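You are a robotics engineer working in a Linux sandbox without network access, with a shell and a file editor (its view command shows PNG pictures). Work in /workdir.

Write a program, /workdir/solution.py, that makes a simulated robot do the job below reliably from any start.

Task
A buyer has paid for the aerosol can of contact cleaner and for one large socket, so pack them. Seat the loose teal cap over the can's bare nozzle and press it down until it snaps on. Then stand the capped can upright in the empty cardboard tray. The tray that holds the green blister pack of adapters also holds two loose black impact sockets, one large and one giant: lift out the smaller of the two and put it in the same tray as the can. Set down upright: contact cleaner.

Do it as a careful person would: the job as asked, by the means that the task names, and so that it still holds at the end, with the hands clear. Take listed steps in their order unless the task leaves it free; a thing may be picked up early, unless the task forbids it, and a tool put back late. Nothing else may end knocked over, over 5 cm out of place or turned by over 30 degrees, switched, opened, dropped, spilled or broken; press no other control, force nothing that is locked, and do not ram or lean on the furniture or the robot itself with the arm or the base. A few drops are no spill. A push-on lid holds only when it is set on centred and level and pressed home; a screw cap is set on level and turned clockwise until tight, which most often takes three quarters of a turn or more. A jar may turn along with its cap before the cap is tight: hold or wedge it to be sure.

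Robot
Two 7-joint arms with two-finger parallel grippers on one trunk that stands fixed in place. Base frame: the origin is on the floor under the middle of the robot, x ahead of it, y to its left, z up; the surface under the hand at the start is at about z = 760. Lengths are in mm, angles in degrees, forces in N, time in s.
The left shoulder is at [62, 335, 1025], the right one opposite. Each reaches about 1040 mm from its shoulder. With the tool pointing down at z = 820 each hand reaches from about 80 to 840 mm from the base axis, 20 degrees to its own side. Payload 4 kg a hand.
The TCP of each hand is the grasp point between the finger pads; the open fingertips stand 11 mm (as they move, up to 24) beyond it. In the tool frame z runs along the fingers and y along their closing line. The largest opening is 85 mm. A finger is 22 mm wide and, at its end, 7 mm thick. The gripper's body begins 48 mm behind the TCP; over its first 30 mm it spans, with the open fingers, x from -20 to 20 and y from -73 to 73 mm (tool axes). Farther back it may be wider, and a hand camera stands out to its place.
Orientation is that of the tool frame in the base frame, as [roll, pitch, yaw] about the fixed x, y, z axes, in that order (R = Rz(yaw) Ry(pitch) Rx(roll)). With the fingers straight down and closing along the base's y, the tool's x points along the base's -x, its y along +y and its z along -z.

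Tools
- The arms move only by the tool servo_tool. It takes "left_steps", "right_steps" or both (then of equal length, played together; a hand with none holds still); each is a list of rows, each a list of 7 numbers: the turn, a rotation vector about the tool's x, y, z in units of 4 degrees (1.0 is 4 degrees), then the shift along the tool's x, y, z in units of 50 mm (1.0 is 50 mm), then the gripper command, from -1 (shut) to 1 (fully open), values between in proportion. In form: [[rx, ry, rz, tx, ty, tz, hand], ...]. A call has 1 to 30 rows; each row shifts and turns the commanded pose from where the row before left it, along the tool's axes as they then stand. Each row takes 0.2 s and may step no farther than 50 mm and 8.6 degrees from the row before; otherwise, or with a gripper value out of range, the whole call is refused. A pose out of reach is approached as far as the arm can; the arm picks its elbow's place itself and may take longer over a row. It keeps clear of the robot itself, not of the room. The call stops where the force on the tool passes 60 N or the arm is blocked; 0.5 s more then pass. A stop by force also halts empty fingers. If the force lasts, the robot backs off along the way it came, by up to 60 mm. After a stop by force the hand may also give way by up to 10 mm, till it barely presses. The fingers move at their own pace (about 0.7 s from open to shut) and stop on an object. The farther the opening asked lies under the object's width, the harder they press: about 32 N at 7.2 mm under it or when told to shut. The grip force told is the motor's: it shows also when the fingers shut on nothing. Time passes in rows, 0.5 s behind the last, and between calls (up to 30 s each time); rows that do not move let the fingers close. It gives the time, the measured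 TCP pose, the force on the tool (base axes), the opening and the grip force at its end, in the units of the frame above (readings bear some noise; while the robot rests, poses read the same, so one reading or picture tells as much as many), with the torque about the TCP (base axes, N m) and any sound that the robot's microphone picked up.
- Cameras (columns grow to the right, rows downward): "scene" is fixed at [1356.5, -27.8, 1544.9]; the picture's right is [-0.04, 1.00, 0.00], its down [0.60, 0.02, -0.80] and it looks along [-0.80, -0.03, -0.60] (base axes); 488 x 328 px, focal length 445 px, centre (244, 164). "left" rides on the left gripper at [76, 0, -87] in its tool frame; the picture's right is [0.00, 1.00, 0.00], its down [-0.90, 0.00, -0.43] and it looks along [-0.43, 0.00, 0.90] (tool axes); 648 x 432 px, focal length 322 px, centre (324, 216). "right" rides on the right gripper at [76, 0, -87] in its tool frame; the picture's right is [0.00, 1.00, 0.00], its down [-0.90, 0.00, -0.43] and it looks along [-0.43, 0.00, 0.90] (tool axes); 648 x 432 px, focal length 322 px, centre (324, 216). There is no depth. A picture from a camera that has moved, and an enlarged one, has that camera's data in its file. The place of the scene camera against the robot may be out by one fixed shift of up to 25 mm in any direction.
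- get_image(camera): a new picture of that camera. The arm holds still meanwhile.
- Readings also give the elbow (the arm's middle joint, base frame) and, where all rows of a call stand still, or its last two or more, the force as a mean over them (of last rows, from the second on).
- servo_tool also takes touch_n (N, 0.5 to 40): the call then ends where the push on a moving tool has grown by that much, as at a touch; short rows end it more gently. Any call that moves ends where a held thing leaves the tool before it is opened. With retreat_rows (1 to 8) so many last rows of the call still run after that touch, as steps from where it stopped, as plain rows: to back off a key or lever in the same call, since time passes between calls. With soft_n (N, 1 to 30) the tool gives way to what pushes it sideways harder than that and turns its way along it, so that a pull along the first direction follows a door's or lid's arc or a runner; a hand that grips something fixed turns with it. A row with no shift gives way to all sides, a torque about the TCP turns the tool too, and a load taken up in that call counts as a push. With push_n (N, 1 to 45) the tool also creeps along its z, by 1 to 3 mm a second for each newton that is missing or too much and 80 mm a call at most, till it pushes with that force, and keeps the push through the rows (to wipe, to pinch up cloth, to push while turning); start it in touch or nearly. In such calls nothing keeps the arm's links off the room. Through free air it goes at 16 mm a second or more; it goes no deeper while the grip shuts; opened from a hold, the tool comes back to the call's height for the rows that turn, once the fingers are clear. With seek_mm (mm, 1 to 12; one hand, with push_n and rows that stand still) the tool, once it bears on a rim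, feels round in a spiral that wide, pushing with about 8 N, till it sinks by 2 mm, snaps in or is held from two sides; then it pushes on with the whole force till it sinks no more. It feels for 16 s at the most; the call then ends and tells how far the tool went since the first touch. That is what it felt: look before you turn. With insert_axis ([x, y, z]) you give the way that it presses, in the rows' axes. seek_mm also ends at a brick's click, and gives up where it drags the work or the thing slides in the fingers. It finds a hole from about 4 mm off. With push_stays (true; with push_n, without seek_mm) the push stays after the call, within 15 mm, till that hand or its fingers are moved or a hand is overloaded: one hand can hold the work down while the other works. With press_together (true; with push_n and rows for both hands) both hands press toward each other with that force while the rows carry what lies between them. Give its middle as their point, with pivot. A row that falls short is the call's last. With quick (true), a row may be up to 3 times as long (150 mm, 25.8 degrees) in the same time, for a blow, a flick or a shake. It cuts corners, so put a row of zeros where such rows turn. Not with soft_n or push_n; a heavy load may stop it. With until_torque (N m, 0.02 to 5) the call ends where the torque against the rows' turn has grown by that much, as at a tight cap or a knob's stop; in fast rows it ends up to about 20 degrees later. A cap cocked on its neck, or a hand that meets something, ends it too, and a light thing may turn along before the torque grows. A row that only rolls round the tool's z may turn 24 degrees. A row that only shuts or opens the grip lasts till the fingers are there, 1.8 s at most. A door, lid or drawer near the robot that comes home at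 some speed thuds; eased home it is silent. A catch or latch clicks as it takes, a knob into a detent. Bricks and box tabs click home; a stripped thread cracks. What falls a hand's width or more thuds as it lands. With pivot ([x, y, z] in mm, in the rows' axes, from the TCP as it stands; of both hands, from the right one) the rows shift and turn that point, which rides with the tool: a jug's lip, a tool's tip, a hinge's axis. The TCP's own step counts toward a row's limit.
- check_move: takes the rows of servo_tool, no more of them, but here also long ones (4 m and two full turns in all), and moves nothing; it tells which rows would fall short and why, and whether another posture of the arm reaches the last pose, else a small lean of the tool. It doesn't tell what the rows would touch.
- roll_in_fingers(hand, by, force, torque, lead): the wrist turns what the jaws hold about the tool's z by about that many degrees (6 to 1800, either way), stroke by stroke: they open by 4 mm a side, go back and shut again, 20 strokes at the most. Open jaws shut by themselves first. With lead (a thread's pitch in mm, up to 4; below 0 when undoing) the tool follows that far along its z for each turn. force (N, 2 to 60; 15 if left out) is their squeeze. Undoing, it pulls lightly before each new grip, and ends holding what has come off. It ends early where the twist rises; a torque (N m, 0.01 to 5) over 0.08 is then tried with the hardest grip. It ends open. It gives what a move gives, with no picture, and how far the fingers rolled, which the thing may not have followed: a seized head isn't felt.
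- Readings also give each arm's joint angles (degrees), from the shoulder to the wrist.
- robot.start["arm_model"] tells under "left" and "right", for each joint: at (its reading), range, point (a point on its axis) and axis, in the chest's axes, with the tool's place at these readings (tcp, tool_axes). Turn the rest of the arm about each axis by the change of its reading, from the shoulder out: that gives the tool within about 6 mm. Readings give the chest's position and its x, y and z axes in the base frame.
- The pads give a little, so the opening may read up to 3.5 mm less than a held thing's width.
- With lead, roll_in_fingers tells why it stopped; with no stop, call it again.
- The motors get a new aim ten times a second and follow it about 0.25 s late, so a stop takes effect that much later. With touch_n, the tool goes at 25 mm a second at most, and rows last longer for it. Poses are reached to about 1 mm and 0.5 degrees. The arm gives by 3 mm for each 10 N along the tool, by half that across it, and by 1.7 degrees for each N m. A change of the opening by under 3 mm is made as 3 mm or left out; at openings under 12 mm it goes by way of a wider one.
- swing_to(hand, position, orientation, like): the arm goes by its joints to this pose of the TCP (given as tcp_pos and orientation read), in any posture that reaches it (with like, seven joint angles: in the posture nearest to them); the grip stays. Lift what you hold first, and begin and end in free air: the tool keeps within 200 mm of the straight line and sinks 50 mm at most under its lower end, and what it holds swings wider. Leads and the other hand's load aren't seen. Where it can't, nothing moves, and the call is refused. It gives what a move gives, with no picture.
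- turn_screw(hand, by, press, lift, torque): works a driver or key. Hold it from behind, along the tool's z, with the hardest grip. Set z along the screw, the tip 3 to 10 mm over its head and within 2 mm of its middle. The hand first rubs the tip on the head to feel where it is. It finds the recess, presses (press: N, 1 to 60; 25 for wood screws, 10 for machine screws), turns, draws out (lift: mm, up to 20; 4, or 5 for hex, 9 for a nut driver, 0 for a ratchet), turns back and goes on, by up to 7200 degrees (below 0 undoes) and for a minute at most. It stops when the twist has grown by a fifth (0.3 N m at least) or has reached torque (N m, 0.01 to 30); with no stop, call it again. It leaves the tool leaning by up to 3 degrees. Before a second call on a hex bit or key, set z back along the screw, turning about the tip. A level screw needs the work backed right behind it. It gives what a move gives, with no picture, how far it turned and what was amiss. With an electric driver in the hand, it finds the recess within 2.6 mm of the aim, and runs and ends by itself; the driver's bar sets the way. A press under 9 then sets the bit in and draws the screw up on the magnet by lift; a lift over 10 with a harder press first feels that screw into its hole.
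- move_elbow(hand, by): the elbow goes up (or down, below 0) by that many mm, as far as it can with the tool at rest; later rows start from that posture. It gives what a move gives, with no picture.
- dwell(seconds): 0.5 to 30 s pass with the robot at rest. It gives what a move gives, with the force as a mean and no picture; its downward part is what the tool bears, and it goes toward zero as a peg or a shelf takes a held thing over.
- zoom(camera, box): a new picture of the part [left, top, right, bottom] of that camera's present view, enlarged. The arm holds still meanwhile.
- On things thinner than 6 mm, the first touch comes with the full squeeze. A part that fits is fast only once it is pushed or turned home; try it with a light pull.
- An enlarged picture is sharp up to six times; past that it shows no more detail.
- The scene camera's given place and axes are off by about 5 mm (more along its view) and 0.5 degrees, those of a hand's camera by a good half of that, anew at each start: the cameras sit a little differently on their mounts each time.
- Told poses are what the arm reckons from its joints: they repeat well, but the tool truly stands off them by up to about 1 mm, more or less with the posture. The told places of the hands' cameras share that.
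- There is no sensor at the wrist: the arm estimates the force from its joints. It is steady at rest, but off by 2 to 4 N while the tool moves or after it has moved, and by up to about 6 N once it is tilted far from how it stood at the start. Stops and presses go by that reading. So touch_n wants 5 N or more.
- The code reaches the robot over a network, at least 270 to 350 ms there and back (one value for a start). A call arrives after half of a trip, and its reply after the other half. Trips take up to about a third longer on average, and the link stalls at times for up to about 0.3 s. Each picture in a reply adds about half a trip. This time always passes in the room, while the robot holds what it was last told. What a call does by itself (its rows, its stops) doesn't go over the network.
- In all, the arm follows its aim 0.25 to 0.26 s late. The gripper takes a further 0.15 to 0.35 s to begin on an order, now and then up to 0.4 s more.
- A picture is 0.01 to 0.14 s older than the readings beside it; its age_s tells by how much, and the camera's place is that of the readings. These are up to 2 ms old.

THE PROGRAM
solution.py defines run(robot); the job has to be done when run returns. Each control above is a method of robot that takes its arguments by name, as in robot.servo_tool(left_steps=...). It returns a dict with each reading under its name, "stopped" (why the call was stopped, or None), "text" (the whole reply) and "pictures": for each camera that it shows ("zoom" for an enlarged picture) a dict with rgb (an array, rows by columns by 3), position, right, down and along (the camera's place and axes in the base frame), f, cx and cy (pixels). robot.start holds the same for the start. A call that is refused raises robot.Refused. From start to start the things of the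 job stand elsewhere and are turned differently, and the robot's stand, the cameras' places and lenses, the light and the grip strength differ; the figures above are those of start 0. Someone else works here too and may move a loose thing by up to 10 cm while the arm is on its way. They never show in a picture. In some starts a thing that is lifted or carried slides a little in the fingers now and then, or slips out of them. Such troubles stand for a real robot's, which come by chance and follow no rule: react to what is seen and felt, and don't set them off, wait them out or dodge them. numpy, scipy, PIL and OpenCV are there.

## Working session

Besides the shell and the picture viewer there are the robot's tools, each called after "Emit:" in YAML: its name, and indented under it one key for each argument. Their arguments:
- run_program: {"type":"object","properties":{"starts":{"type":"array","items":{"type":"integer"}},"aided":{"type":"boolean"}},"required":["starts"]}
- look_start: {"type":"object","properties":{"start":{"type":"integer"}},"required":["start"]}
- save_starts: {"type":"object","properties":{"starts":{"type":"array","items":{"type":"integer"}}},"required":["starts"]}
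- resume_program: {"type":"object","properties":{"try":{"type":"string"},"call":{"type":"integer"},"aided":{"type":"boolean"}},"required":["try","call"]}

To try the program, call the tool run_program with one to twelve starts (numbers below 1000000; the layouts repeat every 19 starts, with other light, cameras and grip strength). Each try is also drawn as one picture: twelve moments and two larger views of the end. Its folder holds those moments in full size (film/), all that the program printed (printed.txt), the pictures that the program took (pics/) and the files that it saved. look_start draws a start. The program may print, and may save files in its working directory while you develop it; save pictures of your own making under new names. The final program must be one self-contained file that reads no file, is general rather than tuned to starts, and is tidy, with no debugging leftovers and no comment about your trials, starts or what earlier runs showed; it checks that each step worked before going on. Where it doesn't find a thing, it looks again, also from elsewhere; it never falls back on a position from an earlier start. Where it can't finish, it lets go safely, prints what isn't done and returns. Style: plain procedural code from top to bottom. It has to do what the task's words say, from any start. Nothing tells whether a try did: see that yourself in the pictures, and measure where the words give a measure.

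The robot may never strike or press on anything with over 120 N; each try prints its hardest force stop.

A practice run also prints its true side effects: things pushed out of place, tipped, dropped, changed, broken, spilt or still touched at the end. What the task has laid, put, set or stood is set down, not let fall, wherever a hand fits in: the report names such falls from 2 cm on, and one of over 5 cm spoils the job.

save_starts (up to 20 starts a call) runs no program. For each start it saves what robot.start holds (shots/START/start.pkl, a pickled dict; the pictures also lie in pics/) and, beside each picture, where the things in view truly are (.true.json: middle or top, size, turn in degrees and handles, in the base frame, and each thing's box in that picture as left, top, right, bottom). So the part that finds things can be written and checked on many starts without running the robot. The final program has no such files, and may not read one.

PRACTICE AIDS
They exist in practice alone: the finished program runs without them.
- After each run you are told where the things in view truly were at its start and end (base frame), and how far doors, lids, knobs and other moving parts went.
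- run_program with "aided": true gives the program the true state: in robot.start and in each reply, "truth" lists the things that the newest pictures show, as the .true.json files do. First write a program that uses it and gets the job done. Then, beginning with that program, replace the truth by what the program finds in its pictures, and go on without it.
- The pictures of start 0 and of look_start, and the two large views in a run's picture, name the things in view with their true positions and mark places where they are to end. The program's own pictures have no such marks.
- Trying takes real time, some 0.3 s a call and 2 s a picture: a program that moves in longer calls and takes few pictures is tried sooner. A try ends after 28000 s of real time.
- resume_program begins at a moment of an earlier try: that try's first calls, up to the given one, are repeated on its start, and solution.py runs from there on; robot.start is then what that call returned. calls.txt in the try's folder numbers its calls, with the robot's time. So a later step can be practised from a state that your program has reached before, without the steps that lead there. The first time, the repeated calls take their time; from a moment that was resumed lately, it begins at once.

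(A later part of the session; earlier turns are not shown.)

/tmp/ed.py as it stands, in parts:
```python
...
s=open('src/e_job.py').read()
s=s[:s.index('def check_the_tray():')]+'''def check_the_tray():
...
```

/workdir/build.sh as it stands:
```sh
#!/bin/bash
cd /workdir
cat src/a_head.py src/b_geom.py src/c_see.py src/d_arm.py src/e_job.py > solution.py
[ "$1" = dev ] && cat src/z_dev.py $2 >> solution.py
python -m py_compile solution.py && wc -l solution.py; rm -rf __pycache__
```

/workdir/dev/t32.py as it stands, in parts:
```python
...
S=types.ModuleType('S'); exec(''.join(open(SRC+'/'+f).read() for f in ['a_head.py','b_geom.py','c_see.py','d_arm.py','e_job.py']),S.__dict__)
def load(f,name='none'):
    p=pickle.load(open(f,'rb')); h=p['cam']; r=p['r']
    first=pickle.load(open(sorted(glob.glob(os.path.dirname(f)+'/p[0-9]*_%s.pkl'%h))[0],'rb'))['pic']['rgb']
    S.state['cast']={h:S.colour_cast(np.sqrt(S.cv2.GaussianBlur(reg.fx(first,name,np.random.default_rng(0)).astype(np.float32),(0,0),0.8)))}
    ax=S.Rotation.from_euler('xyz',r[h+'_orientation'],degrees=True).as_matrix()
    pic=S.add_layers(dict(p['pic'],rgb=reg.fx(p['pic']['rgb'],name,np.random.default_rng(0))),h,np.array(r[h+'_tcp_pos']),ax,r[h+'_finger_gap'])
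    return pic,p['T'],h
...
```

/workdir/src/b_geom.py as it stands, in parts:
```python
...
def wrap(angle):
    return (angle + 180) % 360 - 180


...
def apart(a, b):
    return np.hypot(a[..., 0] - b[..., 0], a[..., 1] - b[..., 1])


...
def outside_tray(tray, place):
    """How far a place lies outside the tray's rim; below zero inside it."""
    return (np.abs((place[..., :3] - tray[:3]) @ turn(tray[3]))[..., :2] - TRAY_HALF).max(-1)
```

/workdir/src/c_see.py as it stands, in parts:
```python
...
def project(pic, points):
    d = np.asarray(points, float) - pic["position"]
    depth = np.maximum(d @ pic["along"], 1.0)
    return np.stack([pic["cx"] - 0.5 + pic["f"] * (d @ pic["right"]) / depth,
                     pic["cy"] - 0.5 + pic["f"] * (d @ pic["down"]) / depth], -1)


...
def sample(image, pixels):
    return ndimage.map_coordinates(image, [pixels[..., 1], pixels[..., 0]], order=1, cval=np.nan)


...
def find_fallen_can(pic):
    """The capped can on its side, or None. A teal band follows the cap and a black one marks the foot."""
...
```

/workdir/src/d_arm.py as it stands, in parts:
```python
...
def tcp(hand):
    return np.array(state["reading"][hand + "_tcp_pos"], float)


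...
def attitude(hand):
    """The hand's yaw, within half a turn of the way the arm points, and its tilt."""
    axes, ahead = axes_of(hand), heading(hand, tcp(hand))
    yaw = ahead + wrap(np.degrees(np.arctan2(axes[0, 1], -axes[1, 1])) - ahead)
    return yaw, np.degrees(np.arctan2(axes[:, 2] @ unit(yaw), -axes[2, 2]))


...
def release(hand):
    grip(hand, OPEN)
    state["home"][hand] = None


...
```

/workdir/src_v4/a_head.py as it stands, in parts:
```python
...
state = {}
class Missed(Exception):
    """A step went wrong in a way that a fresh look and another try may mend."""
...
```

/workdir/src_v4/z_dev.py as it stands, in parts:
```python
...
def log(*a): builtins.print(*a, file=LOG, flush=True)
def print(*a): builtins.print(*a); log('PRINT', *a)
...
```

```bash
cd /workdir && export OMP_NUM_THREADS=1 OPENBLAS_NUM_THREADS=1; python - <<'E'
import glob,pickle,numpy as np
fs=[]
for f in sorted(glob.glob('runs/037*/p[0-9]*.pkl'))+sorted(glob.glob('runs/036_start1016/p0[5-9]*.pkl')):
    p=pickle.load(open(f,'rb')); s=p['T']['sock']
    if s['tilt']>60 and s['c'][2]<797 and 230<np.linalg.norm(p['pic']['position']-s['c'])<350: fs.append(f)
old=[r[4] for r in pickle.load(open('/tmp/res.pkl','rb')) if r[1]=='over' and r[0]!='bench']
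fs=sorted(set(fs+old)); print(len(fs)); pickle.dump(fs,open('dev/over.pkl','wb'))
E
SET=over timeout 570 python dev/t32.py none,warm,cold,dark,bright,blur,grain
```

```text
84
== none {'ok': 84}
== warm {'ok': 83, 'wrong': 1}
== cold {'ok': 83, 'wrong': 1}
== dark {'ok': 84}
== bright {'ok': 83, 'wrong': 1}
== blur {'ok': 83, 'wrong': 1}
== grain {'ok': 84}
```

```bash
cd /workdir && export OMP_NUM_THREADS=1 OPENBLAS_NUM_THREADS=1; D=$(grep -l "find_fallen_can.*-> \[" runs/*/log.txt | xargs -n1 dirname); echo $D; for s in src_v4 src; do SRC=$s timeout 280 python dev/reg.py none $D | grep fallen_can; done; cp -r src src_v5; ./build.sh dev
```

```text
runs/024_start25 runs/024_start36 runs/024_start37 runs/025_start39 runs/025_start40 runs/025_start42 runs/025_start44
  find_fallen_can     both 60 gain 20 lost 9 none 86  dev med 0.7 p95 10.9 max 17.3 25:28 36:27 39:34 39:41 39:48 40:30 40:31 40:45 40:53 42:34 42:46 42:50 42:58
  find_fallen_can     both 58 gain 9 lost 11 none 97  dev med 0.6 p95 11.3 max 17.3 25:28 25:46 36:27 37:18 39:34 39:41 39:48 40:30 40:31 40:45 40:53 42:34 42:46 42:50 42:58
1380 solution.py
```

```bash
cd /workdir && export OMP_NUM_THREADS=1 OPENBLAS_NUM_THREADS=1; cat > dev/t36.py <<'E'
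import sys; sys.path.insert(0,'dev')
from t32 import *
def can(f):
    T=pickle.load(open(f,'rb'))['T']
    if T['can']['tilt']<60 or abs(T['lid']['c'][2]-T['can']['c'][2])>8 or S.apart(T['lid']['c'],T['can']['c'])>80: return None
    pic,T,h=load(f); r=S.find_fallen_can(pic); l,c=T['lid']['c'],T['can']['c']
    vis=np.isfinite(S.sample(pic['light'],S.project(pic,np.array([l,2*c-l])))).all()
    if r is None: return h,'missed' if vis else 'unseen'
    yaw=np.degrees(np.arctan2(*(l-c)[1::-1]))
    return h,'ok' if S.apart(r,l)<15 and abs(S.wrap(r[3]-yaw))<12 else 'wrong'
if __name__=='__main__':
    fs=[f for d in sys.argv[1:] for f in sorted(glob.glob(d+'/p[0-9]*.pkl'))]
    with Pool(2) as p: print(sorted(collections.Counter(r for r in p.map(can,fs,4) if r).items()))
E
D=$(grep -l "find_fallen_can.*-> \[" runs/*/log.txt | xargs -n1 dirname); for s in src_v4 src; do SRC=$s python dev/t36.py $D; done
```

```text
[(('left', 'missed'), 57), (('left', 'ok'), 2), (('left', 'wrong'), 34), (('right', 'missed'), 55), (('right', 'ok'), 221), (('right', 'unseen'), 67), (('right', 'wrong'), 9)]
[(('left', 'missed'), 70), (('left', 'ok'), 1), (('left', 'wrong'), 22), (('right', 'missed'), 55), (('right', 'ok'), 224), (('right', 'unseen'), 67), (('right', 'wrong'), 6)]
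```

Emit:
run_program:
  starts: [1026,1027,1028,1029,1030,1031,1032,1033,1034,1035,1036,1037]
  aided: true

```text
start 1026: the program ran to its end; ended at 293 s after 167 calls; force stops 0; side effects: none; picture: runs/038_start1026/film.png
truly, at the start (base frame, mm): contact cleaner can middle [451.0, -196.0, 841.0], turned 96.0 degrees; sold tray top [800.0, -310.0, 764.0], turned -90.0 degrees; large impact socket middle [637.0, 275.0, 792.0], turned -52.0 degrees; socket middle [468.0, 111.0, 794.0], turned -21.0 degrees; impact socket middle [480.0, 36.0, 794.0], turned -34.0 degrees; socket middle [537.0, 130.0, 796.0], turned -86.0 degrees; impact socket middle [570.0, 55.0, 796.0], turned -4.0 degrees; sliding t-bar middle [604.0, 184.0, 838.0], turned 175.0 degrees; sliding head middle [617.0, 183.0, 838.0], slid to 0.0 (shut -171.0, open 197.0); impact socket middle [597.0, 116.0, 795.0], turned -17.0 degrees; heavy socket tray middle [601.0, 68.0, 790.0], turned -90.0 degrees; impact socket middle [648.0, 136.0, 790.0], turned -59.0 degrees; drive adapter middle [687.0, 151.0, 827.0], turned -6.0 degrees; impact socket middle [663.0, 24.0, 794.0], turned -57.0 degrees; impact socket middle [687.0, 86.0, 794.0], turned -26.0 degrees; extension bar middle [644.0, 172.0, 774.0], turned 178.0 degrees
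truly, at the end (base frame, mm): contact cleaner can middle [847.0, -309.0, 844.0], turned 30.0 degrees; sold tray top [800.0, -310.0, 764.0], turned -90.0 degrees; large impact socket middle [724.0, -271.0, 792.0], turned 82.0 degrees; lid middle [847.0, -309.0, 916.0], turned -131.0 degrees; sliding head middle [617.0, 183.0, 838.0], slid to 0.0 (shut -171.0, open 197.0); sliding t-bar middle [604.0, 184.0, 838.0], turned 175.0 degrees; drive adapter middle [687.0, 151.0, 827.0], turned -6.0 degrees; impact socket middle [597.0, 116.0, 795.0], turned -17.0 degrees; impact socket middle [570.0, 55.0, 796.0], turned -4.0 degrees; socket middle [537.0, 130.0, 796.0], turned -86.0 degrees; impact socket middle [648.0, 136.0, 790.0], turned -59.0 degrees; sold tray middle [800.0, -310.0, 787.0], turned -90.0 degrees; impact socket middle [687.0, 86.0, 794.0], turned -26.0 degrees; impact socket middle [663.0, 24.0, 794.0], turned -57.0 degrees; drive adapter middle [726.0, 163.0, 810.0], turned -77.0 degrees; heavy socket tray middle [601.0, 68.0, 790.0], turned -90.0 degrees
truly, parts that move: sliding head slides from -171 (shut) to 197 (open) mm: 0 at the start, 0 to 0 on the way, 0 at the end
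Trying again: the held thing slipped out
Trying again: the held thing slipped out
Done: the capped can and the large socket stand in the tray.

start 1027: the program ran to its end; ended at 222 s after 124 calls; force stops 0; side effects: none; picture: runs/038_start1027/film.png
truly, at the start (base frame, mm): contact cleaner can middle [457.0, -213.0, 841.0], turned -17.0 degrees; sold tray top [750.0, -310.0, 764.0], turned -90.0 degrees; large impact socket middle [587.0, 275.0, 792.0], turned -52.0 degrees; impact socket middle [430.0, 36.0, 794.0], turned -34.0 degrees; sliding t-bar middle [554.0, 184.0, 838.0], turned 175.0 degrees; socket middle [418.0, 111.0, 794.0], turned -21.0 degrees; impact socket middle [520.0, 55.0, 796.0], turned -4.0 degrees; socket middle [487.0, 130.0, 796.0], turned -86.0 degrees; sliding head middle [567.0, 183.0, 838.0], slid to 0.0 (shut -171.0, open 197.0); impact socket middle [547.0, 116.0, 795.0], turned -17.0 degrees; heavy socket tray middle [551.0, 69.0, 790.0], turned -90.0 degrees; drive adapter middle [637.0, 151.0, 827.0], turned -6.0 degrees; impact socket middle [613.0, 24.0, 794.0], turned -57.0 degrees; impact socket middle [598.0, 136.0, 790.0], turned -59.0 degrees; impact socket middle [637.0, 86.0, 794.0], turned -26.0 degrees; extension bar middle [594.0, 172.0, 774.0], turned 178.0 degrees
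truly, at the end (base frame, mm): contact cleaner can middle [797.0, -308.0, 844.0], turned -81.0 degrees; sold tray top [750.0, -310.0, 764.0], turned -90.0 degrees; large impact socket middle [672.0, -271.0, 792.0], turned -104.0 degrees; lid middle [797.0, -308.0, 916.0], turned -97.0 degrees; sliding head middle [567.0, 183.0, 838.0], slid to 0.0 (shut -171.0, open 197.0); sliding t-bar middle [554.0, 184.0, 838.0], turned 175.0 degrees; drive adapter middle [637.0, 151.0, 827.0], turned -6.0 degrees; impact socket middle [637.0, 86.0, 794.0], turned -26.0 degrees; impact socket middle [547.0, 116.0, 795.0], turned -17.0 degrees; drive adapter middle [676.0, 163.0, 810.0], turned -77.0 degrees; impact socket middle [598.0, 136.0, 790.0], turned -59.0 degrees; impact socket middle [613.0, 24.0, 794.0], turned -57.0 degrees; sold tray middle [750.0, -310.0, 787.0], turned -90.0 degrees; impact socket middle [520.0, 55.0, 796.0], turned -4.0 degrees; impact socket middle [679.0, 124.0, 789.0], turned -77.0 degrees; socket middle [487.0, 130.0, 796.0], turned -86.0 degrees
truly, parts that move: sliding head slides from -171 (shut) to 197 (open) mm: 0 at the start, 0 to 0 on the way, 0 at the end
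Done: the capped can and the large socket stand in the tray.

start 1028: the program ran to its end; ended at 264 s after 144 calls; force stops 0; side effects: none; picture: runs/038_start1028/film.png
truly, at the start (base frame, mm): contact cleaner can middle [499.0, -78.0, 841.0], turned 40.0 degrees; sold tray top [800.0, -260.0, 764.0], turned -90.0 degrees; large impact socket middle [637.0, 325.0, 792.0], turned -52.0 degrees; impact socket middle [480.0, 86.0, 794.0], turned -34.0 degrees; socket middle [468.0, 161.0, 794.0], turned -21.0 degrees; socket middle [537.0, 180.0, 796.0], turned -86.0 degrees; lid middle [510.0, -250.0, 783.0], turned -90.0 degrees; impact socket middle [570.0, 105.0, 796.0], turned -4.0 degrees; sliding t-bar middle [604.0, 234.0, 838.0], turned 175.0 degrees; sliding head middle [617.0, 233.0, 838.0], slid to 0.0 (shut -171.0, open 197.0); impact socket middle [597.0, 166.0, 795.0], turned -17.0 degrees; heavy socket tray middle [601.0, 118.0, 790.0], turned -90.0 degrees; drive adapter middle [687.0, 201.0, 827.0], turned -6.0 degrees; impact socket middle [648.0, 186.0, 790.0], turned -59.0 degrees; impact socket middle [663.0, 74.0, 794.0], turned -57.0 degrees; impact socket middle [687.0, 136.0, 794.0], turned -26.0 degrees
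truly, at the end (base frame, mm): contact cleaner can middle [857.0, -263.0, 844.0], turned -26.0 degrees; sold tray top [800.0, -260.0, 764.0], turned -90.0 degrees; large impact socket middle [721.0, -222.0, 792.0], turned 74.0 degrees; lid middle [857.0, -263.0, 916.0], turned -135.0 degrees; sliding head middle [617.0, 233.0, 838.0], slid to 0.0 (shut -171.0, open 197.0); sliding t-bar middle [604.0, 234.0, 838.0], turned 175.0 degrees; drive adapter middle [687.0, 201.0, 827.0], turned -6.0 degrees; impact socket middle [570.0, 105.0, 796.0], turned -4.0 degrees; impact socket middle [597.0, 166.0, 795.0], turned -17.0 degrees; impact socket middle [663.0, 74.0, 794.0], turned -57.0 degrees; socket middle [537.0, 180.0, 796.0], turned -86.0 degrees; impact socket middle [687.0, 136.0, 794.0], turned -26.0 degrees; sold tray middle [800.0, -260.0, 787.0], turned -90.0 degrees; impact socket middle [648.0, 186.0, 790.0], turned -59.0 degrees; impact socket middle [480.0, 86.0, 794.0], turned -34.0 degrees; heavy socket tray middle [601.0, 118.0, 790.0], turned -90.0 degrees
truly, parts that move: sliding head slides from -171 (shut) to 197 (open) mm: 0 at the start, 0 to 0 on the way, 0 at the end
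Trying again: the socket isn't where it was seen
Done: the capped can and the large socket stand in the tray.

start 1029: the program ran to its end; ended at 234 s after 132 calls; force stops 0; side effects: none; picture: runs/038_start1029/film.png
truly, at the start (base frame, mm): contact cleaner can middle [465.0, -119.0, 841.0], turned -89.0 degrees; sold tray top [750.0, -260.0, 764.0], turned -90.0 degrees; large impact socket middle [587.0, 325.0, 792.0], turned -52.0 degrees; impact socket middle [430.0, 86.0, 794.0], turned -34.0 degrees; impact socket middle [520.0, 105.0, 796.0], turned -4.0 degrees; socket middle [418.0, 161.0, 794.0], turned -21.0 degrees; socket middle [487.0, 180.0, 796.0], turned -86.0 degrees; sliding t-bar middle [554.0, 234.0, 838.0], turned 175.0 degrees; sliding head middle [567.0, 233.0, 838.0], slid to 0.0 (shut -171.0, open 197.0); impact socket middle [547.0, 166.0, 795.0], turned -17.0 degrees; heavy socket tray middle [551.0, 118.0, 790.0], turned -90.0 degrees; impact socket middle [613.0, 74.0, 794.0], turned -57.0 degrees; lid middle [460.0, -250.0, 783.0], turned -90.0 degrees; drive adapter middle [637.0, 201.0, 827.0], turned -6.0 degrees; impact socket middle [598.0, 186.0, 790.0], turned -59.0 degrees; impact socket middle [637.0, 136.0, 794.0], turned -26.0 degrees
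truly, at the end (base frame, mm): contact cleaner can middle [808.0, -262.0, 844.0], turned -160.0 degrees; sold tray top [750.0, -260.0, 764.0], turned -90.0 degrees; large impact socket middle [672.0, -221.0, 792.0], turned 85.0 degrees; lid middle [808.0, -262.0, 916.0], turned -164.0 degrees; drive adapter middle [637.0, 201.0, 827.0], turned -6.0 degrees; sliding head middle [567.0, 233.0, 838.0], slid to 0.0 (shut -171.0, open 197.0); sliding t-bar middle [554.0, 234.0, 838.0], turned 175.0 degrees; impact socket middle [613.0, 74.0, 794.0], turned -57.0 degrees; impact socket middle [637.0, 136.0, 794.0], turned -26.0 degrees; impact socket middle [520.0, 105.0, 796.0], turned -4.0 degrees; impact socket middle [547.0, 166.0, 795.0], turned -17.0 degrees; sold tray middle [750.0, -260.0, 787.0], turned -90.0 degrees; impact socket middle [598.0, 186.0, 790.0], turned -59.0 degrees; drive adapter middle [676.0, 213.0, 810.0], turned -77.0 degrees; impact socket middle [699.0, 63.0, 794.0], turned -71.0 degrees; impact socket middle [707.0, 130.0, 791.0], turned -55.0 degrees
truly, parts that move: sliding head slides from -171 (shut) to 197 (open) mm: 0 at the start, 0 to 0 on the way, 0 at the end
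Done: the capped can and the large socket stand in the tray.

start 1030: the program ran to its end; ended at 233 s after 130 calls; force stops 0; side effects: none; picture: runs/038_start1030/film.png
truly, at the start (base frame, mm): contact cleaner can middle [524.0, -252.0, 841.0], turned -136.0 degrees; sold tray top [850.0, -360.0, 764.0], turned -90.0 degrees; large impact socket middle [687.0, 225.0, 792.0], turned -52.0 degrees; impact socket middle [530.0, -14.0, 794.0], turned -34.0 degrees; socket middle [518.0, 61.0, 794.0], turned -21.0 degrees; impact socket middle [620.0, 5.0, 796.0], turned -4.0 degrees; socket middle [587.0, 80.0, 796.0], turned -86.0 degrees; sliding t-bar middle [654.0, 134.0, 838.0], turned 175.0 degrees; sliding head middle [667.0, 133.0, 838.0], slid to 0.0 (shut -171.0, open 197.0); impact socket middle [647.0, 66.0, 795.0], turned -17.0 degrees; heavy socket tray middle [651.0, 18.0, 790.0], turned -90.0 degrees; drive adapter middle [737.0, 101.0, 827.0], turned -6.0 degrees; impact socket middle [713.0, -26.0, 794.0], turned -57.0 degrees; lid middle [560.0, -350.0, 783.0], turned -90.0 degrees; impact socket middle [698.0, 86.0, 790.0], turned -59.0 degrees; impact socket middle [737.0, 36.0, 794.0], turned -26.0 degrees
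truly, at the end (base frame, mm): contact cleaner can middle [898.0, -358.0, 844.0], turned 168.0 degrees; sold tray top [850.0, -360.0, 764.0], turned -90.0 degrees; large impact socket middle [775.0, -401.0, 792.0], turned -105.0 degrees; lid middle [898.0, -358.0, 916.0], turned -111.0 degrees; sliding t-bar middle [654.0, 134.0, 838.0], turned 175.0 degrees; sliding head middle [667.0, 133.0, 838.0], slid to 0.0 (shut -171.0, open 197.0); drive adapter middle [737.0, 101.0, 827.0], turned -6.0 degrees; socket middle [587.0, 80.0, 796.0], turned -86.0 degrees; impact socket middle [647.0, 66.0, 795.0], turned -17.0 degrees; sold tray middle [850.0, -360.0, 787.0], turned -90.0 degrees; socket middle [518.0, 61.0, 794.0], turned -21.0 degrees; impact socket middle [620.0, 5.0, 796.0], turned -4.0 degrees; impact socket middle [698.0, 86.0, 790.0], turned -59.0 degrees; impact socket middle [530.0, -14.0, 794.0], turned -34.0 degrees; giant impact socket middle [611.0, 264.0, 806.0], turned -122.0 degrees; impact socket middle [737.0, 36.0, 794.0], turned -26.0 degrees
truly, parts that move: sliding head slides from -171 (shut) to 197 (open) mm: 0 at the start, 0 to 0 on the way, 0 at the end
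Done: the capped can and the large socket stand in the tray.

start 1031: the program ran to its end; ended at 236 s after 131 calls; force stops 0; side effects: none; picture: runs/038_start1031/film.png
truly, at the start (base frame, mm): contact cleaner can middle [569.0, -147.0, 841.0], turned -19.0 degrees; sold tray top [800.0, -310.0, 764.0], turned -90.0 degrees; large impact socket middle [637.0, 275.0, 792.0], turned -52.0 degrees; lid middle [510.0, -300.0, 783.0], turned -90.0 degrees; socket middle [468.0, 111.0, 794.0], turned -21.0 degrees; impact socket middle [480.0, 36.0, 794.0], turned -34.0 degrees; socket middle [537.0, 130.0, 796.0], turned -86.0 degrees; impact socket middle [570.0, 55.0, 796.0], turned -4.0 degrees; sliding t-bar middle [604.0, 184.0, 838.0], turned 175.0 degrees; sliding head middle [617.0, 183.0, 838.0], slid to 0.0 (shut -171.0, open 197.0); impact socket middle [597.0, 116.0, 795.0], turned -17.0 degrees; heavy socket tray middle [601.0, 68.0, 790.0], turned -90.0 degrees
truly, at the end (base frame, mm): contact cleaner can middle [856.0, -310.0, 844.0], turned -73.0 degrees; sold tray top [800.0, -310.0, 764.0], turned -90.0 degrees; large impact socket middle [719.0, -270.0, 792.0], turned -104.0 degrees; lid middle [856.0, -310.0, 916.0], turned -129.0 degrees; sliding head middle [617.0, 183.0, 838.0], slid to 0.0 (shut -171.0, open 197.0); sliding t-bar middle [604.0, 184.0, 838.0], turned 175.0 degrees; drive adapter middle [687.0, 151.0, 827.0], turned -6.0 degrees; impact socket middle [597.0, 116.0, 795.0], turned -17.0 degrees; impact socket middle [570.0, 55.0, 796.0], turned -4.0 degrees; socket middle [537.0, 130.0, 796.0], turned -86.0 degrees; impact socket middle [648.0, 136.0, 790.0], turned -59.0 degrees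; sold tray middle [800.0, -310.0, 787.0], turned -90.0 degrees; impact socket middle [687.0, 86.0, 794.0], turned -26.0 degrees; impact socket middle [663.0, 24.0, 794.0], turned -57.0 degrees; drive adapter middle [726.0, 163.0, 810.0], turned -77.0 degrees; heavy socket tray middle [601.0, 68.0, 790.0], turned -90.0 degrees
truly, parts that move: sliding head slides from -171 (shut) to 197 (open) mm: 0 at the start, 0 to 0 on the way, 0 at the end
Done: the capped can and the large socket stand in the tray.

start 1032: the program ran to its end; ended at 224 s after 128 calls; force stops 0; side effects: none; picture: runs/038_start1032/film.png
truly, at the start (base frame, mm): contact cleaner can middle [653.0, -411.0, 841.0], turned 176.0 degrees; sold tray top [877.0, -383.0, 764.0], turned -87.0 degrees; large impact socket middle [637.0, 225.0, 792.0], turned -52.0 degrees; lid middle [510.0, -350.0, 783.0], turned -90.0 degrees; socket middle [468.0, 61.0, 794.0], turned -21.0 degrees; impact socket middle [480.0, -14.0, 794.0], turned -34.0 degrees; sliding t-bar middle [604.0, 134.0, 838.0], turned 175.0 degrees; socket middle [537.0, 80.0, 796.0], turned -86.0 degrees; sliding head middle [617.0, 133.0, 838.0], slid to 0.0 (shut -171.0, open 197.0); impact socket middle [570.0, 5.0, 796.0], turned -4.0 degrees; impact socket middle [597.0, 66.0, 795.0], turned -17.0 degrees; drive adapter middle [687.0, 101.0, 827.0], turned -6.0 degrees; heavy socket tray middle [601.0, 19.0, 790.0], turned -90.0 degrees; impact socket middle [648.0, 86.0, 790.0], turned -59.0 degrees; impact socket middle [663.0, -26.0, 794.0], turned -57.0 degrees; impact socket middle [687.0, 36.0, 794.0], turned -26.0 degrees
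truly, at the end (base frame, mm): contact cleaner can middle [935.0, -379.0, 844.0], turned 151.0 degrees; sold tray top [877.0, -383.0, 764.0], turned -87.0 degrees; large impact socket middle [802.0, -426.0, 792.0], turned -102.0 degrees; lid middle [935.0, -379.0, 916.0], turned -128.0 degrees; sliding head middle [617.0, 133.0, 838.0], slid to 0.0 (shut -171.0, open 197.0); sliding t-bar middle [604.0, 134.0, 838.0], turned 175.0 degrees; drive adapter middle [687.0, 101.0, 827.0], turned -6.0 degrees; impact socket middle [597.0, 66.0, 795.0], turned -17.0 degrees; socket middle [537.0, 80.0, 796.0], turned -86.0 degrees; impact socket middle [648.0, 86.0, 790.0], turned -59.0 degrees; sold tray middle [877.0, -383.0, 787.0], turned -87.0 degrees; impact socket middle [570.0, 5.0, 796.0], turned -4.0 degrees; drive adapter middle [726.0, 113.0, 810.0], turned -77.0 degrees; impact socket middle [687.0, 36.0, 794.0], turned -26.0 degrees; extension bar middle [644.0, 122.0, 774.0], turned 178.0 degrees; socket middle [468.0, 61.0, 794.0], turned -21.0 degrees
truly, parts that move: sliding head slides from -171 (shut) to 197 (open) mm: 0 at the start, 0 to 0 on the way, 0 at the end
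Done: the capped can and the large socket stand in the tray.

start 1033: the program ran to its end; ended at 261 s after 145 calls; force stops 0; side effects: none; picture: runs/038_start1033/film.png
truly, at the start (base frame, mm): contact cleaner can middle [571.0, -400.0, 841.0], turned 74.0 degrees; sold tray top [850.0, -310.0, 764.0], turned -90.0 degrees; large impact socket middle [687.0, 275.0, 792.0], turned -52.0 degrees; impact socket middle [530.0, 36.0, 794.0], turned -34.0 degrees; socket middle [518.0, 111.0, 794.0], turned -21.0 degrees; socket middle [587.0, 130.0, 796.0], turned -86.0 degrees; impact socket middle [620.0, 55.0, 796.0], turned -4.0 degrees; sliding t-bar middle [654.0, 184.0, 838.0], turned 175.0 degrees; lid middle [560.0, -300.0, 783.0], turned -90.0 degrees; sliding head middle [667.0, 183.0, 838.0], slid to 0.0 (shut -171.0, open 197.0); impact socket middle [647.0, 116.0, 795.0], turned -17.0 degrees; heavy socket tray middle [651.0, 69.0, 790.0], turned -90.0 degrees; drive adapter middle [737.0, 151.0, 827.0], turned -6.0 degrees; impact socket middle [713.0, 24.0, 794.0], turned -57.0 degrees
truly, at the end (base frame, mm): contact cleaner can middle [897.0, -312.0, 844.0], turned 44.0 degrees; sold tray top [850.0, -310.0, 764.0], turned -90.0 degrees; large impact socket middle [769.0, -270.0, 792.0], turned 94.0 degrees; lid middle [897.0, -312.0, 916.0], turned -88.0 degrees; sliding t-bar middle [654.0, 184.0, 838.0], turned 175.0 degrees; sliding head middle [667.0, 183.0, 838.0], slid to 0.0 (shut -171.0, open 197.0); socket middle [587.0, 130.0, 796.0], turned -86.0 degrees; drive adapter middle [737.0, 151.0, 827.0], turned -6.0 degrees; impact socket middle [647.0, 116.0, 795.0], turned -17.0 degrees; impact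 socket middle [620.0, 55.0, 796.0], turned -4.0 degrees; socket middle [518.0, 111.0, 794.0], turned -21.0 degrees; sold tray middle [850.0, -310.0, 787.0], turned -90.0 degrees; impact socket middle [530.0, 36.0, 794.0], turned -34.0 degrees; impact socket middle [698.0, 136.0, 790.0], turned -59.0 degrees; heavy socket tray middle [651.0, 69.0, 790.0], turned -90.0 degrees; impact socket middle [737.0, 86.0, 794.0], turned -26.0 degrees
truly, parts that move: sliding head slides from -171 (shut) to 197 (open) mm: 0 at the start, 0 to 0 on the way, 0 at the end
Trying again: the held thing slipped out
Done: the capped can and the large socket stand in the tray.

start 1034: the program ran to its end; ended at 319 s after 183 calls; force stops 0; side effects: none; picture: runs/038_start1034/film.png
truly, at the start (base frame, mm): contact cleaner can middle [529.0, -243.0, 841.0], turned 87.0 degrees; sold tray top [750.0, -360.0, 764.0], turned -90.0 degrees; large impact socket middle [587.0, 225.0, 792.0], turned -52.0 degrees; sliding t-bar middle [554.0, 134.0, 838.0], turned 175.0 degrees; sliding head middle [567.0, 133.0, 838.0], slid to 0.0 (shut -171.0, open 197.0); drive adapter middle [637.0, 101.0, 827.0], turned -6.0 degrees; impact socket middle [547.0, 66.0, 795.0], turned -17.0 degrees; impact socket middle [520.0, 5.0, 796.0], turned -4.0 degrees; socket middle [487.0, 80.0, 796.0], turned -86.0 degrees; impact socket middle [598.0, 86.0, 790.0], turned -59.0 degrees; impact socket middle [637.0, 36.0, 794.0], turned -26.0 degrees; impact socket middle [613.0, -26.0, 794.0], turned -57.0 degrees; heavy socket tray middle [551.0, 18.0, 790.0], turned -90.0 degrees; socket middle [418.0, 61.0, 794.0], turned -21.0 degrees; impact socket middle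 [430.0, -14.0, 794.0], turned -34.0 degrees; drive adapter middle [676.0, 113.0, 810.0], turned -77.0 degrees
truly, at the end (base frame, mm): contact cleaner can middle [805.0, -364.0, 844.0], turned 24.0 degrees; sold tray top [750.0, -360.0, 764.0], turned -90.0 degrees; large impact socket middle [673.0, -402.0, 792.0], turned -136.0 degrees; lid middle [805.0, -364.0, 916.0], turned -147.0 degrees; sliding head middle [567.0, 133.0, 838.0], slid to 0.0 (shut -171.0, open 197.0); sliding t-bar middle [554.0, 134.0, 838.0], turned 175.0 degrees; drive adapter middle [637.0, 101.0, 827.0], turned -6.0 degrees; drive adapter middle [676.0, 113.0, 810.0], turned -77.0 degrees; impact socket middle [598.0, 86.0, 790.0], turned -59.0 degrees; impact socket middle [547.0, 66.0, 795.0], turned -17.0 degrees; impact socket middle [637.0, 36.0, 794.0], turned -26.0 degrees; sold tray middle [750.0, -360.0, 787.0], turned -90.0 degrees; flat screwdriver middle [867.0, 185.0, 873.0], turned 3.0 degrees; impact socket middle [679.0, 74.0, 789.0], turned -77.0 degrees; socket middle [487.0, 80.0, 796.0], turned -86.0 degrees; flat screwdriver middle [847.0, 182.0, 841.0], turned 3.0 degrees
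truly, parts that move: sliding head slides from -171 (shut) to 197 (open) mm: 0 at the start, 0 to 0 on the way, 0 at the end
Trying again: the can slid in the fingers
Trying again: the held thing slipped out
Trying again: the socket isn't where it was seen
Done: the capped can and the large socket stand in the tray.

start 1035: the program ran to its end; ended at 244 s after 131 calls; force stops 0; side effects: none; picture: runs/038_start1035/film.png
truly, at the start (base frame, mm): contact cleaner can middle [527.0, -155.0, 841.0], turned 84.0 degrees; sold tray top [800.0, -260.0, 764.0], turned -90.0 degrees; large impact socket middle [637.0, 325.0, 792.0], turned -52.0 degrees; socket middle [468.0, 161.0, 794.0], turned -21.0 degrees; impact socket middle [480.0, 86.0, 794.0], turned -34.0 degrees; socket middle [537.0, 180.0, 796.0], turned -86.0 degrees; impact socket middle [570.0, 105.0, 796.0], turned -4.0 degrees; sliding t-bar middle [604.0, 234.0, 838.0], turned 175.0 degrees; sliding head middle [617.0, 233.0, 838.0], slid to 0.0 (shut -171.0, open 197.0); impact socket middle [597.0, 166.0, 795.0], turned -17.0 degrees; heavy socket tray middle [601.0, 118.0, 790.0], turned -90.0 degrees; drive adapter middle [687.0, 201.0, 827.0], turned -6.0 degrees; lid middle [510.0, -250.0, 783.0], turned -90.0 degrees; impact socket middle [648.0, 186.0, 790.0], turned -59.0 degrees; impact socket middle [663.0, 74.0, 794.0], turned -57.0 degrees; impact socket middle [687.0, 136.0, 794.0], turned -26.0 degrees
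truly, at the end (base frame, mm): contact cleaner can middle [846.0, -259.0, 844.0], turned 30.0 degrees; sold tray top [800.0, -260.0, 764.0], turned -90.0 degrees; large impact socket middle [723.0, -221.0, 792.0], turned 90.0 degrees; lid middle [846.0, -259.0, 916.0], turned -65.0 degrees; sliding head middle [617.0, 233.0, 838.0], slid to 0.0 (shut -171.0, open 197.0); sliding t-bar middle [604.0, 234.0, 838.0], turned 175.0 degrees; drive adapter middle [687.0, 201.0, 827.0], turned -6.0 degrees; impact socket middle [570.0, 105.0, 796.0], turned -4.0 degrees; impact socket middle [597.0, 166.0, 795.0], turned -17.0 degrees; impact socket middle [663.0, 74.0, 794.0], turned -57.0 degrees; socket middle [537.0, 180.0, 796.0], turned -86.0 degrees; impact socket middle [687.0, 136.0, 794.0], turned -26.0 degrees; sold tray middle [800.0, -260.0, 787.0], turned -90.0 degrees; impact socket middle [648.0, 186.0, 790.0], turned -59.0 degrees; impact socket middle [480.0, 86.0, 794.0], turned -34.0 degrees; heavy socket tray middle [601.0, 118.0, 790.0], turned -90.0 degrees
truly, parts that move: sliding head slides from -171 (shut) to 197 (open) mm: 0 at the start, 0 to 0 on the way, 0 at the end
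Done: the capped can and the large socket stand in the tray.

start 1036: the program ran to its end; ended at 227 s after 123 calls; force stops 0; side effects: none; picture: runs/038_start1036/film.png
truly, at the start (base frame, mm): contact cleaner can middle [701.0, -176.0, 841.0], turned -89.0 degrees; sold tray top [750.0, -360.0, 764.0], turned -90.0 degrees; large impact socket middle [587.0, 225.0, 792.0], turned -52.0 degrees; lid middle [460.0, -350.0, 783.0], turned -90.0 degrees; sliding t-bar middle [554.0, 134.0, 838.0], turned 175.0 degrees; sliding head middle [567.0, 133.0, 838.0], slid to 0.0 (shut -171.0, open 197.0); socket middle [487.0, 80.0, 796.0], turned -86.0 degrees; socket middle [418.0, 61.0, 794.0], turned -21.0 degrees; impact socket middle [547.0, 66.0, 795.0], turned -17.0 degrees; impact socket middle [520.0, 5.0, 796.0], turned -4.0 degrees; impact socket middle [430.0, -14.0, 794.0], turned -34.0 degrees; drive adapter middle [637.0, 101.0, 827.0], turned -6.0 degrees; impact socket middle [598.0, 86.0, 790.0], turned -59.0 degrees; heavy socket tray middle [551.0, 18.0, 790.0], turned -90.0 degrees; giant impact socket middle [511.0, 264.0, 806.0], turned -122.0 degrees; sold tray middle [750.0, -360.0, 787.0], turned -90.0 degrees
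truly, at the end (base frame, mm): contact cleaner can middle [806.0, -362.0, 844.0], turned -119.0 degrees; sold tray top [750.0, -360.0, 764.0], turned -90.0 degrees; large impact socket middle [671.0, -399.0, 792.0], turned -126.0 degrees; lid middle [806.0, -362.0, 916.0], turned -106.0 degrees; sliding head middle [567.0, 133.0, 838.0], slid to 0.0 (shut -171.0, open 197.0); sliding t-bar middle [554.0, 134.0, 838.0], turned 175.0 degrees; drive adapter middle [637.0, 101.0, 827.0], turned -6.0 degrees; drive adapter middle [676.0, 113.0, 810.0], turned -77.0 degrees; impact socket middle [598.0, 86.0, 790.0], turned -59.0 degrees; impact socket middle [547.0, 66.0, 795.0], turned -17.0 degrees; impact socket middle [637.0, 36.0, 794.0], turned -26.0 degrees; sold tray middle [750.0, -360.0, 787.0], turned -90.0 degrees; flat screwdriver middle [867.0, 185.0, 873.0], turned 3.0 degrees; impact socket middle [679.0, 74.0, 789.0], turned -77.0 degrees; socket middle [487.0, 80.0, 796.0], turned -86.0 degrees; flat screwdriver middle [847.0, 182.0, 841.0], turned 3.0 degrees
truly, parts that move: sliding head slides from -171 (shut) to 197 (open) mm: 0 at the start, 0 to 0 on the way, 0 at the end
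Done: the capped can and the large socket stand in the tray.

start 1037: the program ran to its end; ended at 270 s after 148 calls; force stops 0; side effects: none; picture: runs/038_start1037/film.png
truly, at the start (base frame, mm): contact cleaner can middle [629.0, -74.0, 841.0], turned 106.0 degrees; sold tray top [850.0, -260.0, 764.0], turned -90.0 degrees; large impact socket middle [687.0, 325.0, 792.0], turned -52.0 degrees; impact socket middle [530.0, 86.0, 794.0], turned -34.0 degrees; socket middle [518.0, 161.0, 794.0], turned -21.0 degrees; lid middle [560.0, -250.0, 783.0], turned -90.0 degrees; socket middle [587.0, 180.0, 796.0], turned -86.0 degrees; impact socket middle [620.0, 105.0, 796.0], turned -4.0 degrees
truly, at the end (base frame, mm): contact cleaner can middle [906.0, -260.0, 844.0], turned 62.0 degrees; sold tray top [850.0, -260.0, 764.0], turned -90.0 degrees; large impact socket middle [772.0, -220.0, 792.0], turned 84.0 degrees; lid middle [906.0, -260.0, 916.0], turned -121.0 degrees; sliding t-bar middle [654.0, 234.0, 838.0], turned 175.0 degrees; impact socket middle [620.0, 105.0, 796.0], turned -4.0 degrees; socket middle [587.0, 180.0, 796.0], turned -86.0 degrees; impact socket middle [647.0, 166.0, 795.0], turned -17.0 degrees; impact socket middle [530.0, 86.0, 794.0], turned -34.0 degrees; drive adapter middle [737.0, 201.0, 827.0], turned -6.0 degrees; sold tray middle [850.0, -260.0, 787.0], turned -90.0 degrees; socket middle [518.0, 161.0, 794.0], turned -21.0 degrees; impact socket middle [713.0, 74.0, 794.0], turned -57.0 degrees; heavy socket tray middle [651.0, 118.0, 790.0], turned -90.0 degrees; impact socket middle [698.0, 186.0, 790.0], turned -59.0 degrees; impact socket middle [737.0, 136.0, 794.0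], turned -26.0 degrees
truly, parts that move: sliding head slides from -171 (shut) to 197 (open) mm: 0 at the start, 0 to 0 on the way, 0 at the end
Trying again: the held thing slipped out
Done: the capped can and the large socket stand in the tray.
```

```bash
cd /workdir && cat > dev/f7.py <<'E'
# drops the socket on the inner side of the tray's rim; pretends once that a fallen socket is hemmed in
_move = move; _did = set()
def _seed(): return int(abs(state['robot'].start['left_tcp_pos'][0]) * 10) + int(abs(state['robot'].start['right_tcp_pos'][1]) * 10)
def move(hand, target, yaw=None, tilt=None, step=40):
    if hand == 'right' and state['home'][hand] is not None and state['tray'] is not None and apart(target, tcp(hand)) > 25 and attitude(hand)[1] < 50:
        at = [-10, -16, -22, -26][_seed() % 4]
        a, b = outside_tray(state['tray'], tcp(hand)), outside_tray(state['tray'], target)
        if 'sock' not in _did and a > at >= b:
            p = next(p for p in np.linspace(tcp(hand), target, 100) if outside_tray(state['tray'], p) <= at + 0.01)
            _move(hand, p); _did.add('sock'); log('FORCED', at)
            release(hand); raise Missed('forced drop')
    _move(hand, target, yaw, tilt, step)
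_free = free_if_hemmed_in
def free_if_hemmed_in(hand, socket, pic, ground):
    if socket[4] and 'hem' not in _did:
        _did.add('hem'); state["blocked"] += [(socket, 0), (socket, 90)]; log('FORCED hemmed', hand)
    _free(hand, socket, pic, ground)
E
./build.sh dev dev/f7.py
```

```text
1397 solution.py
```

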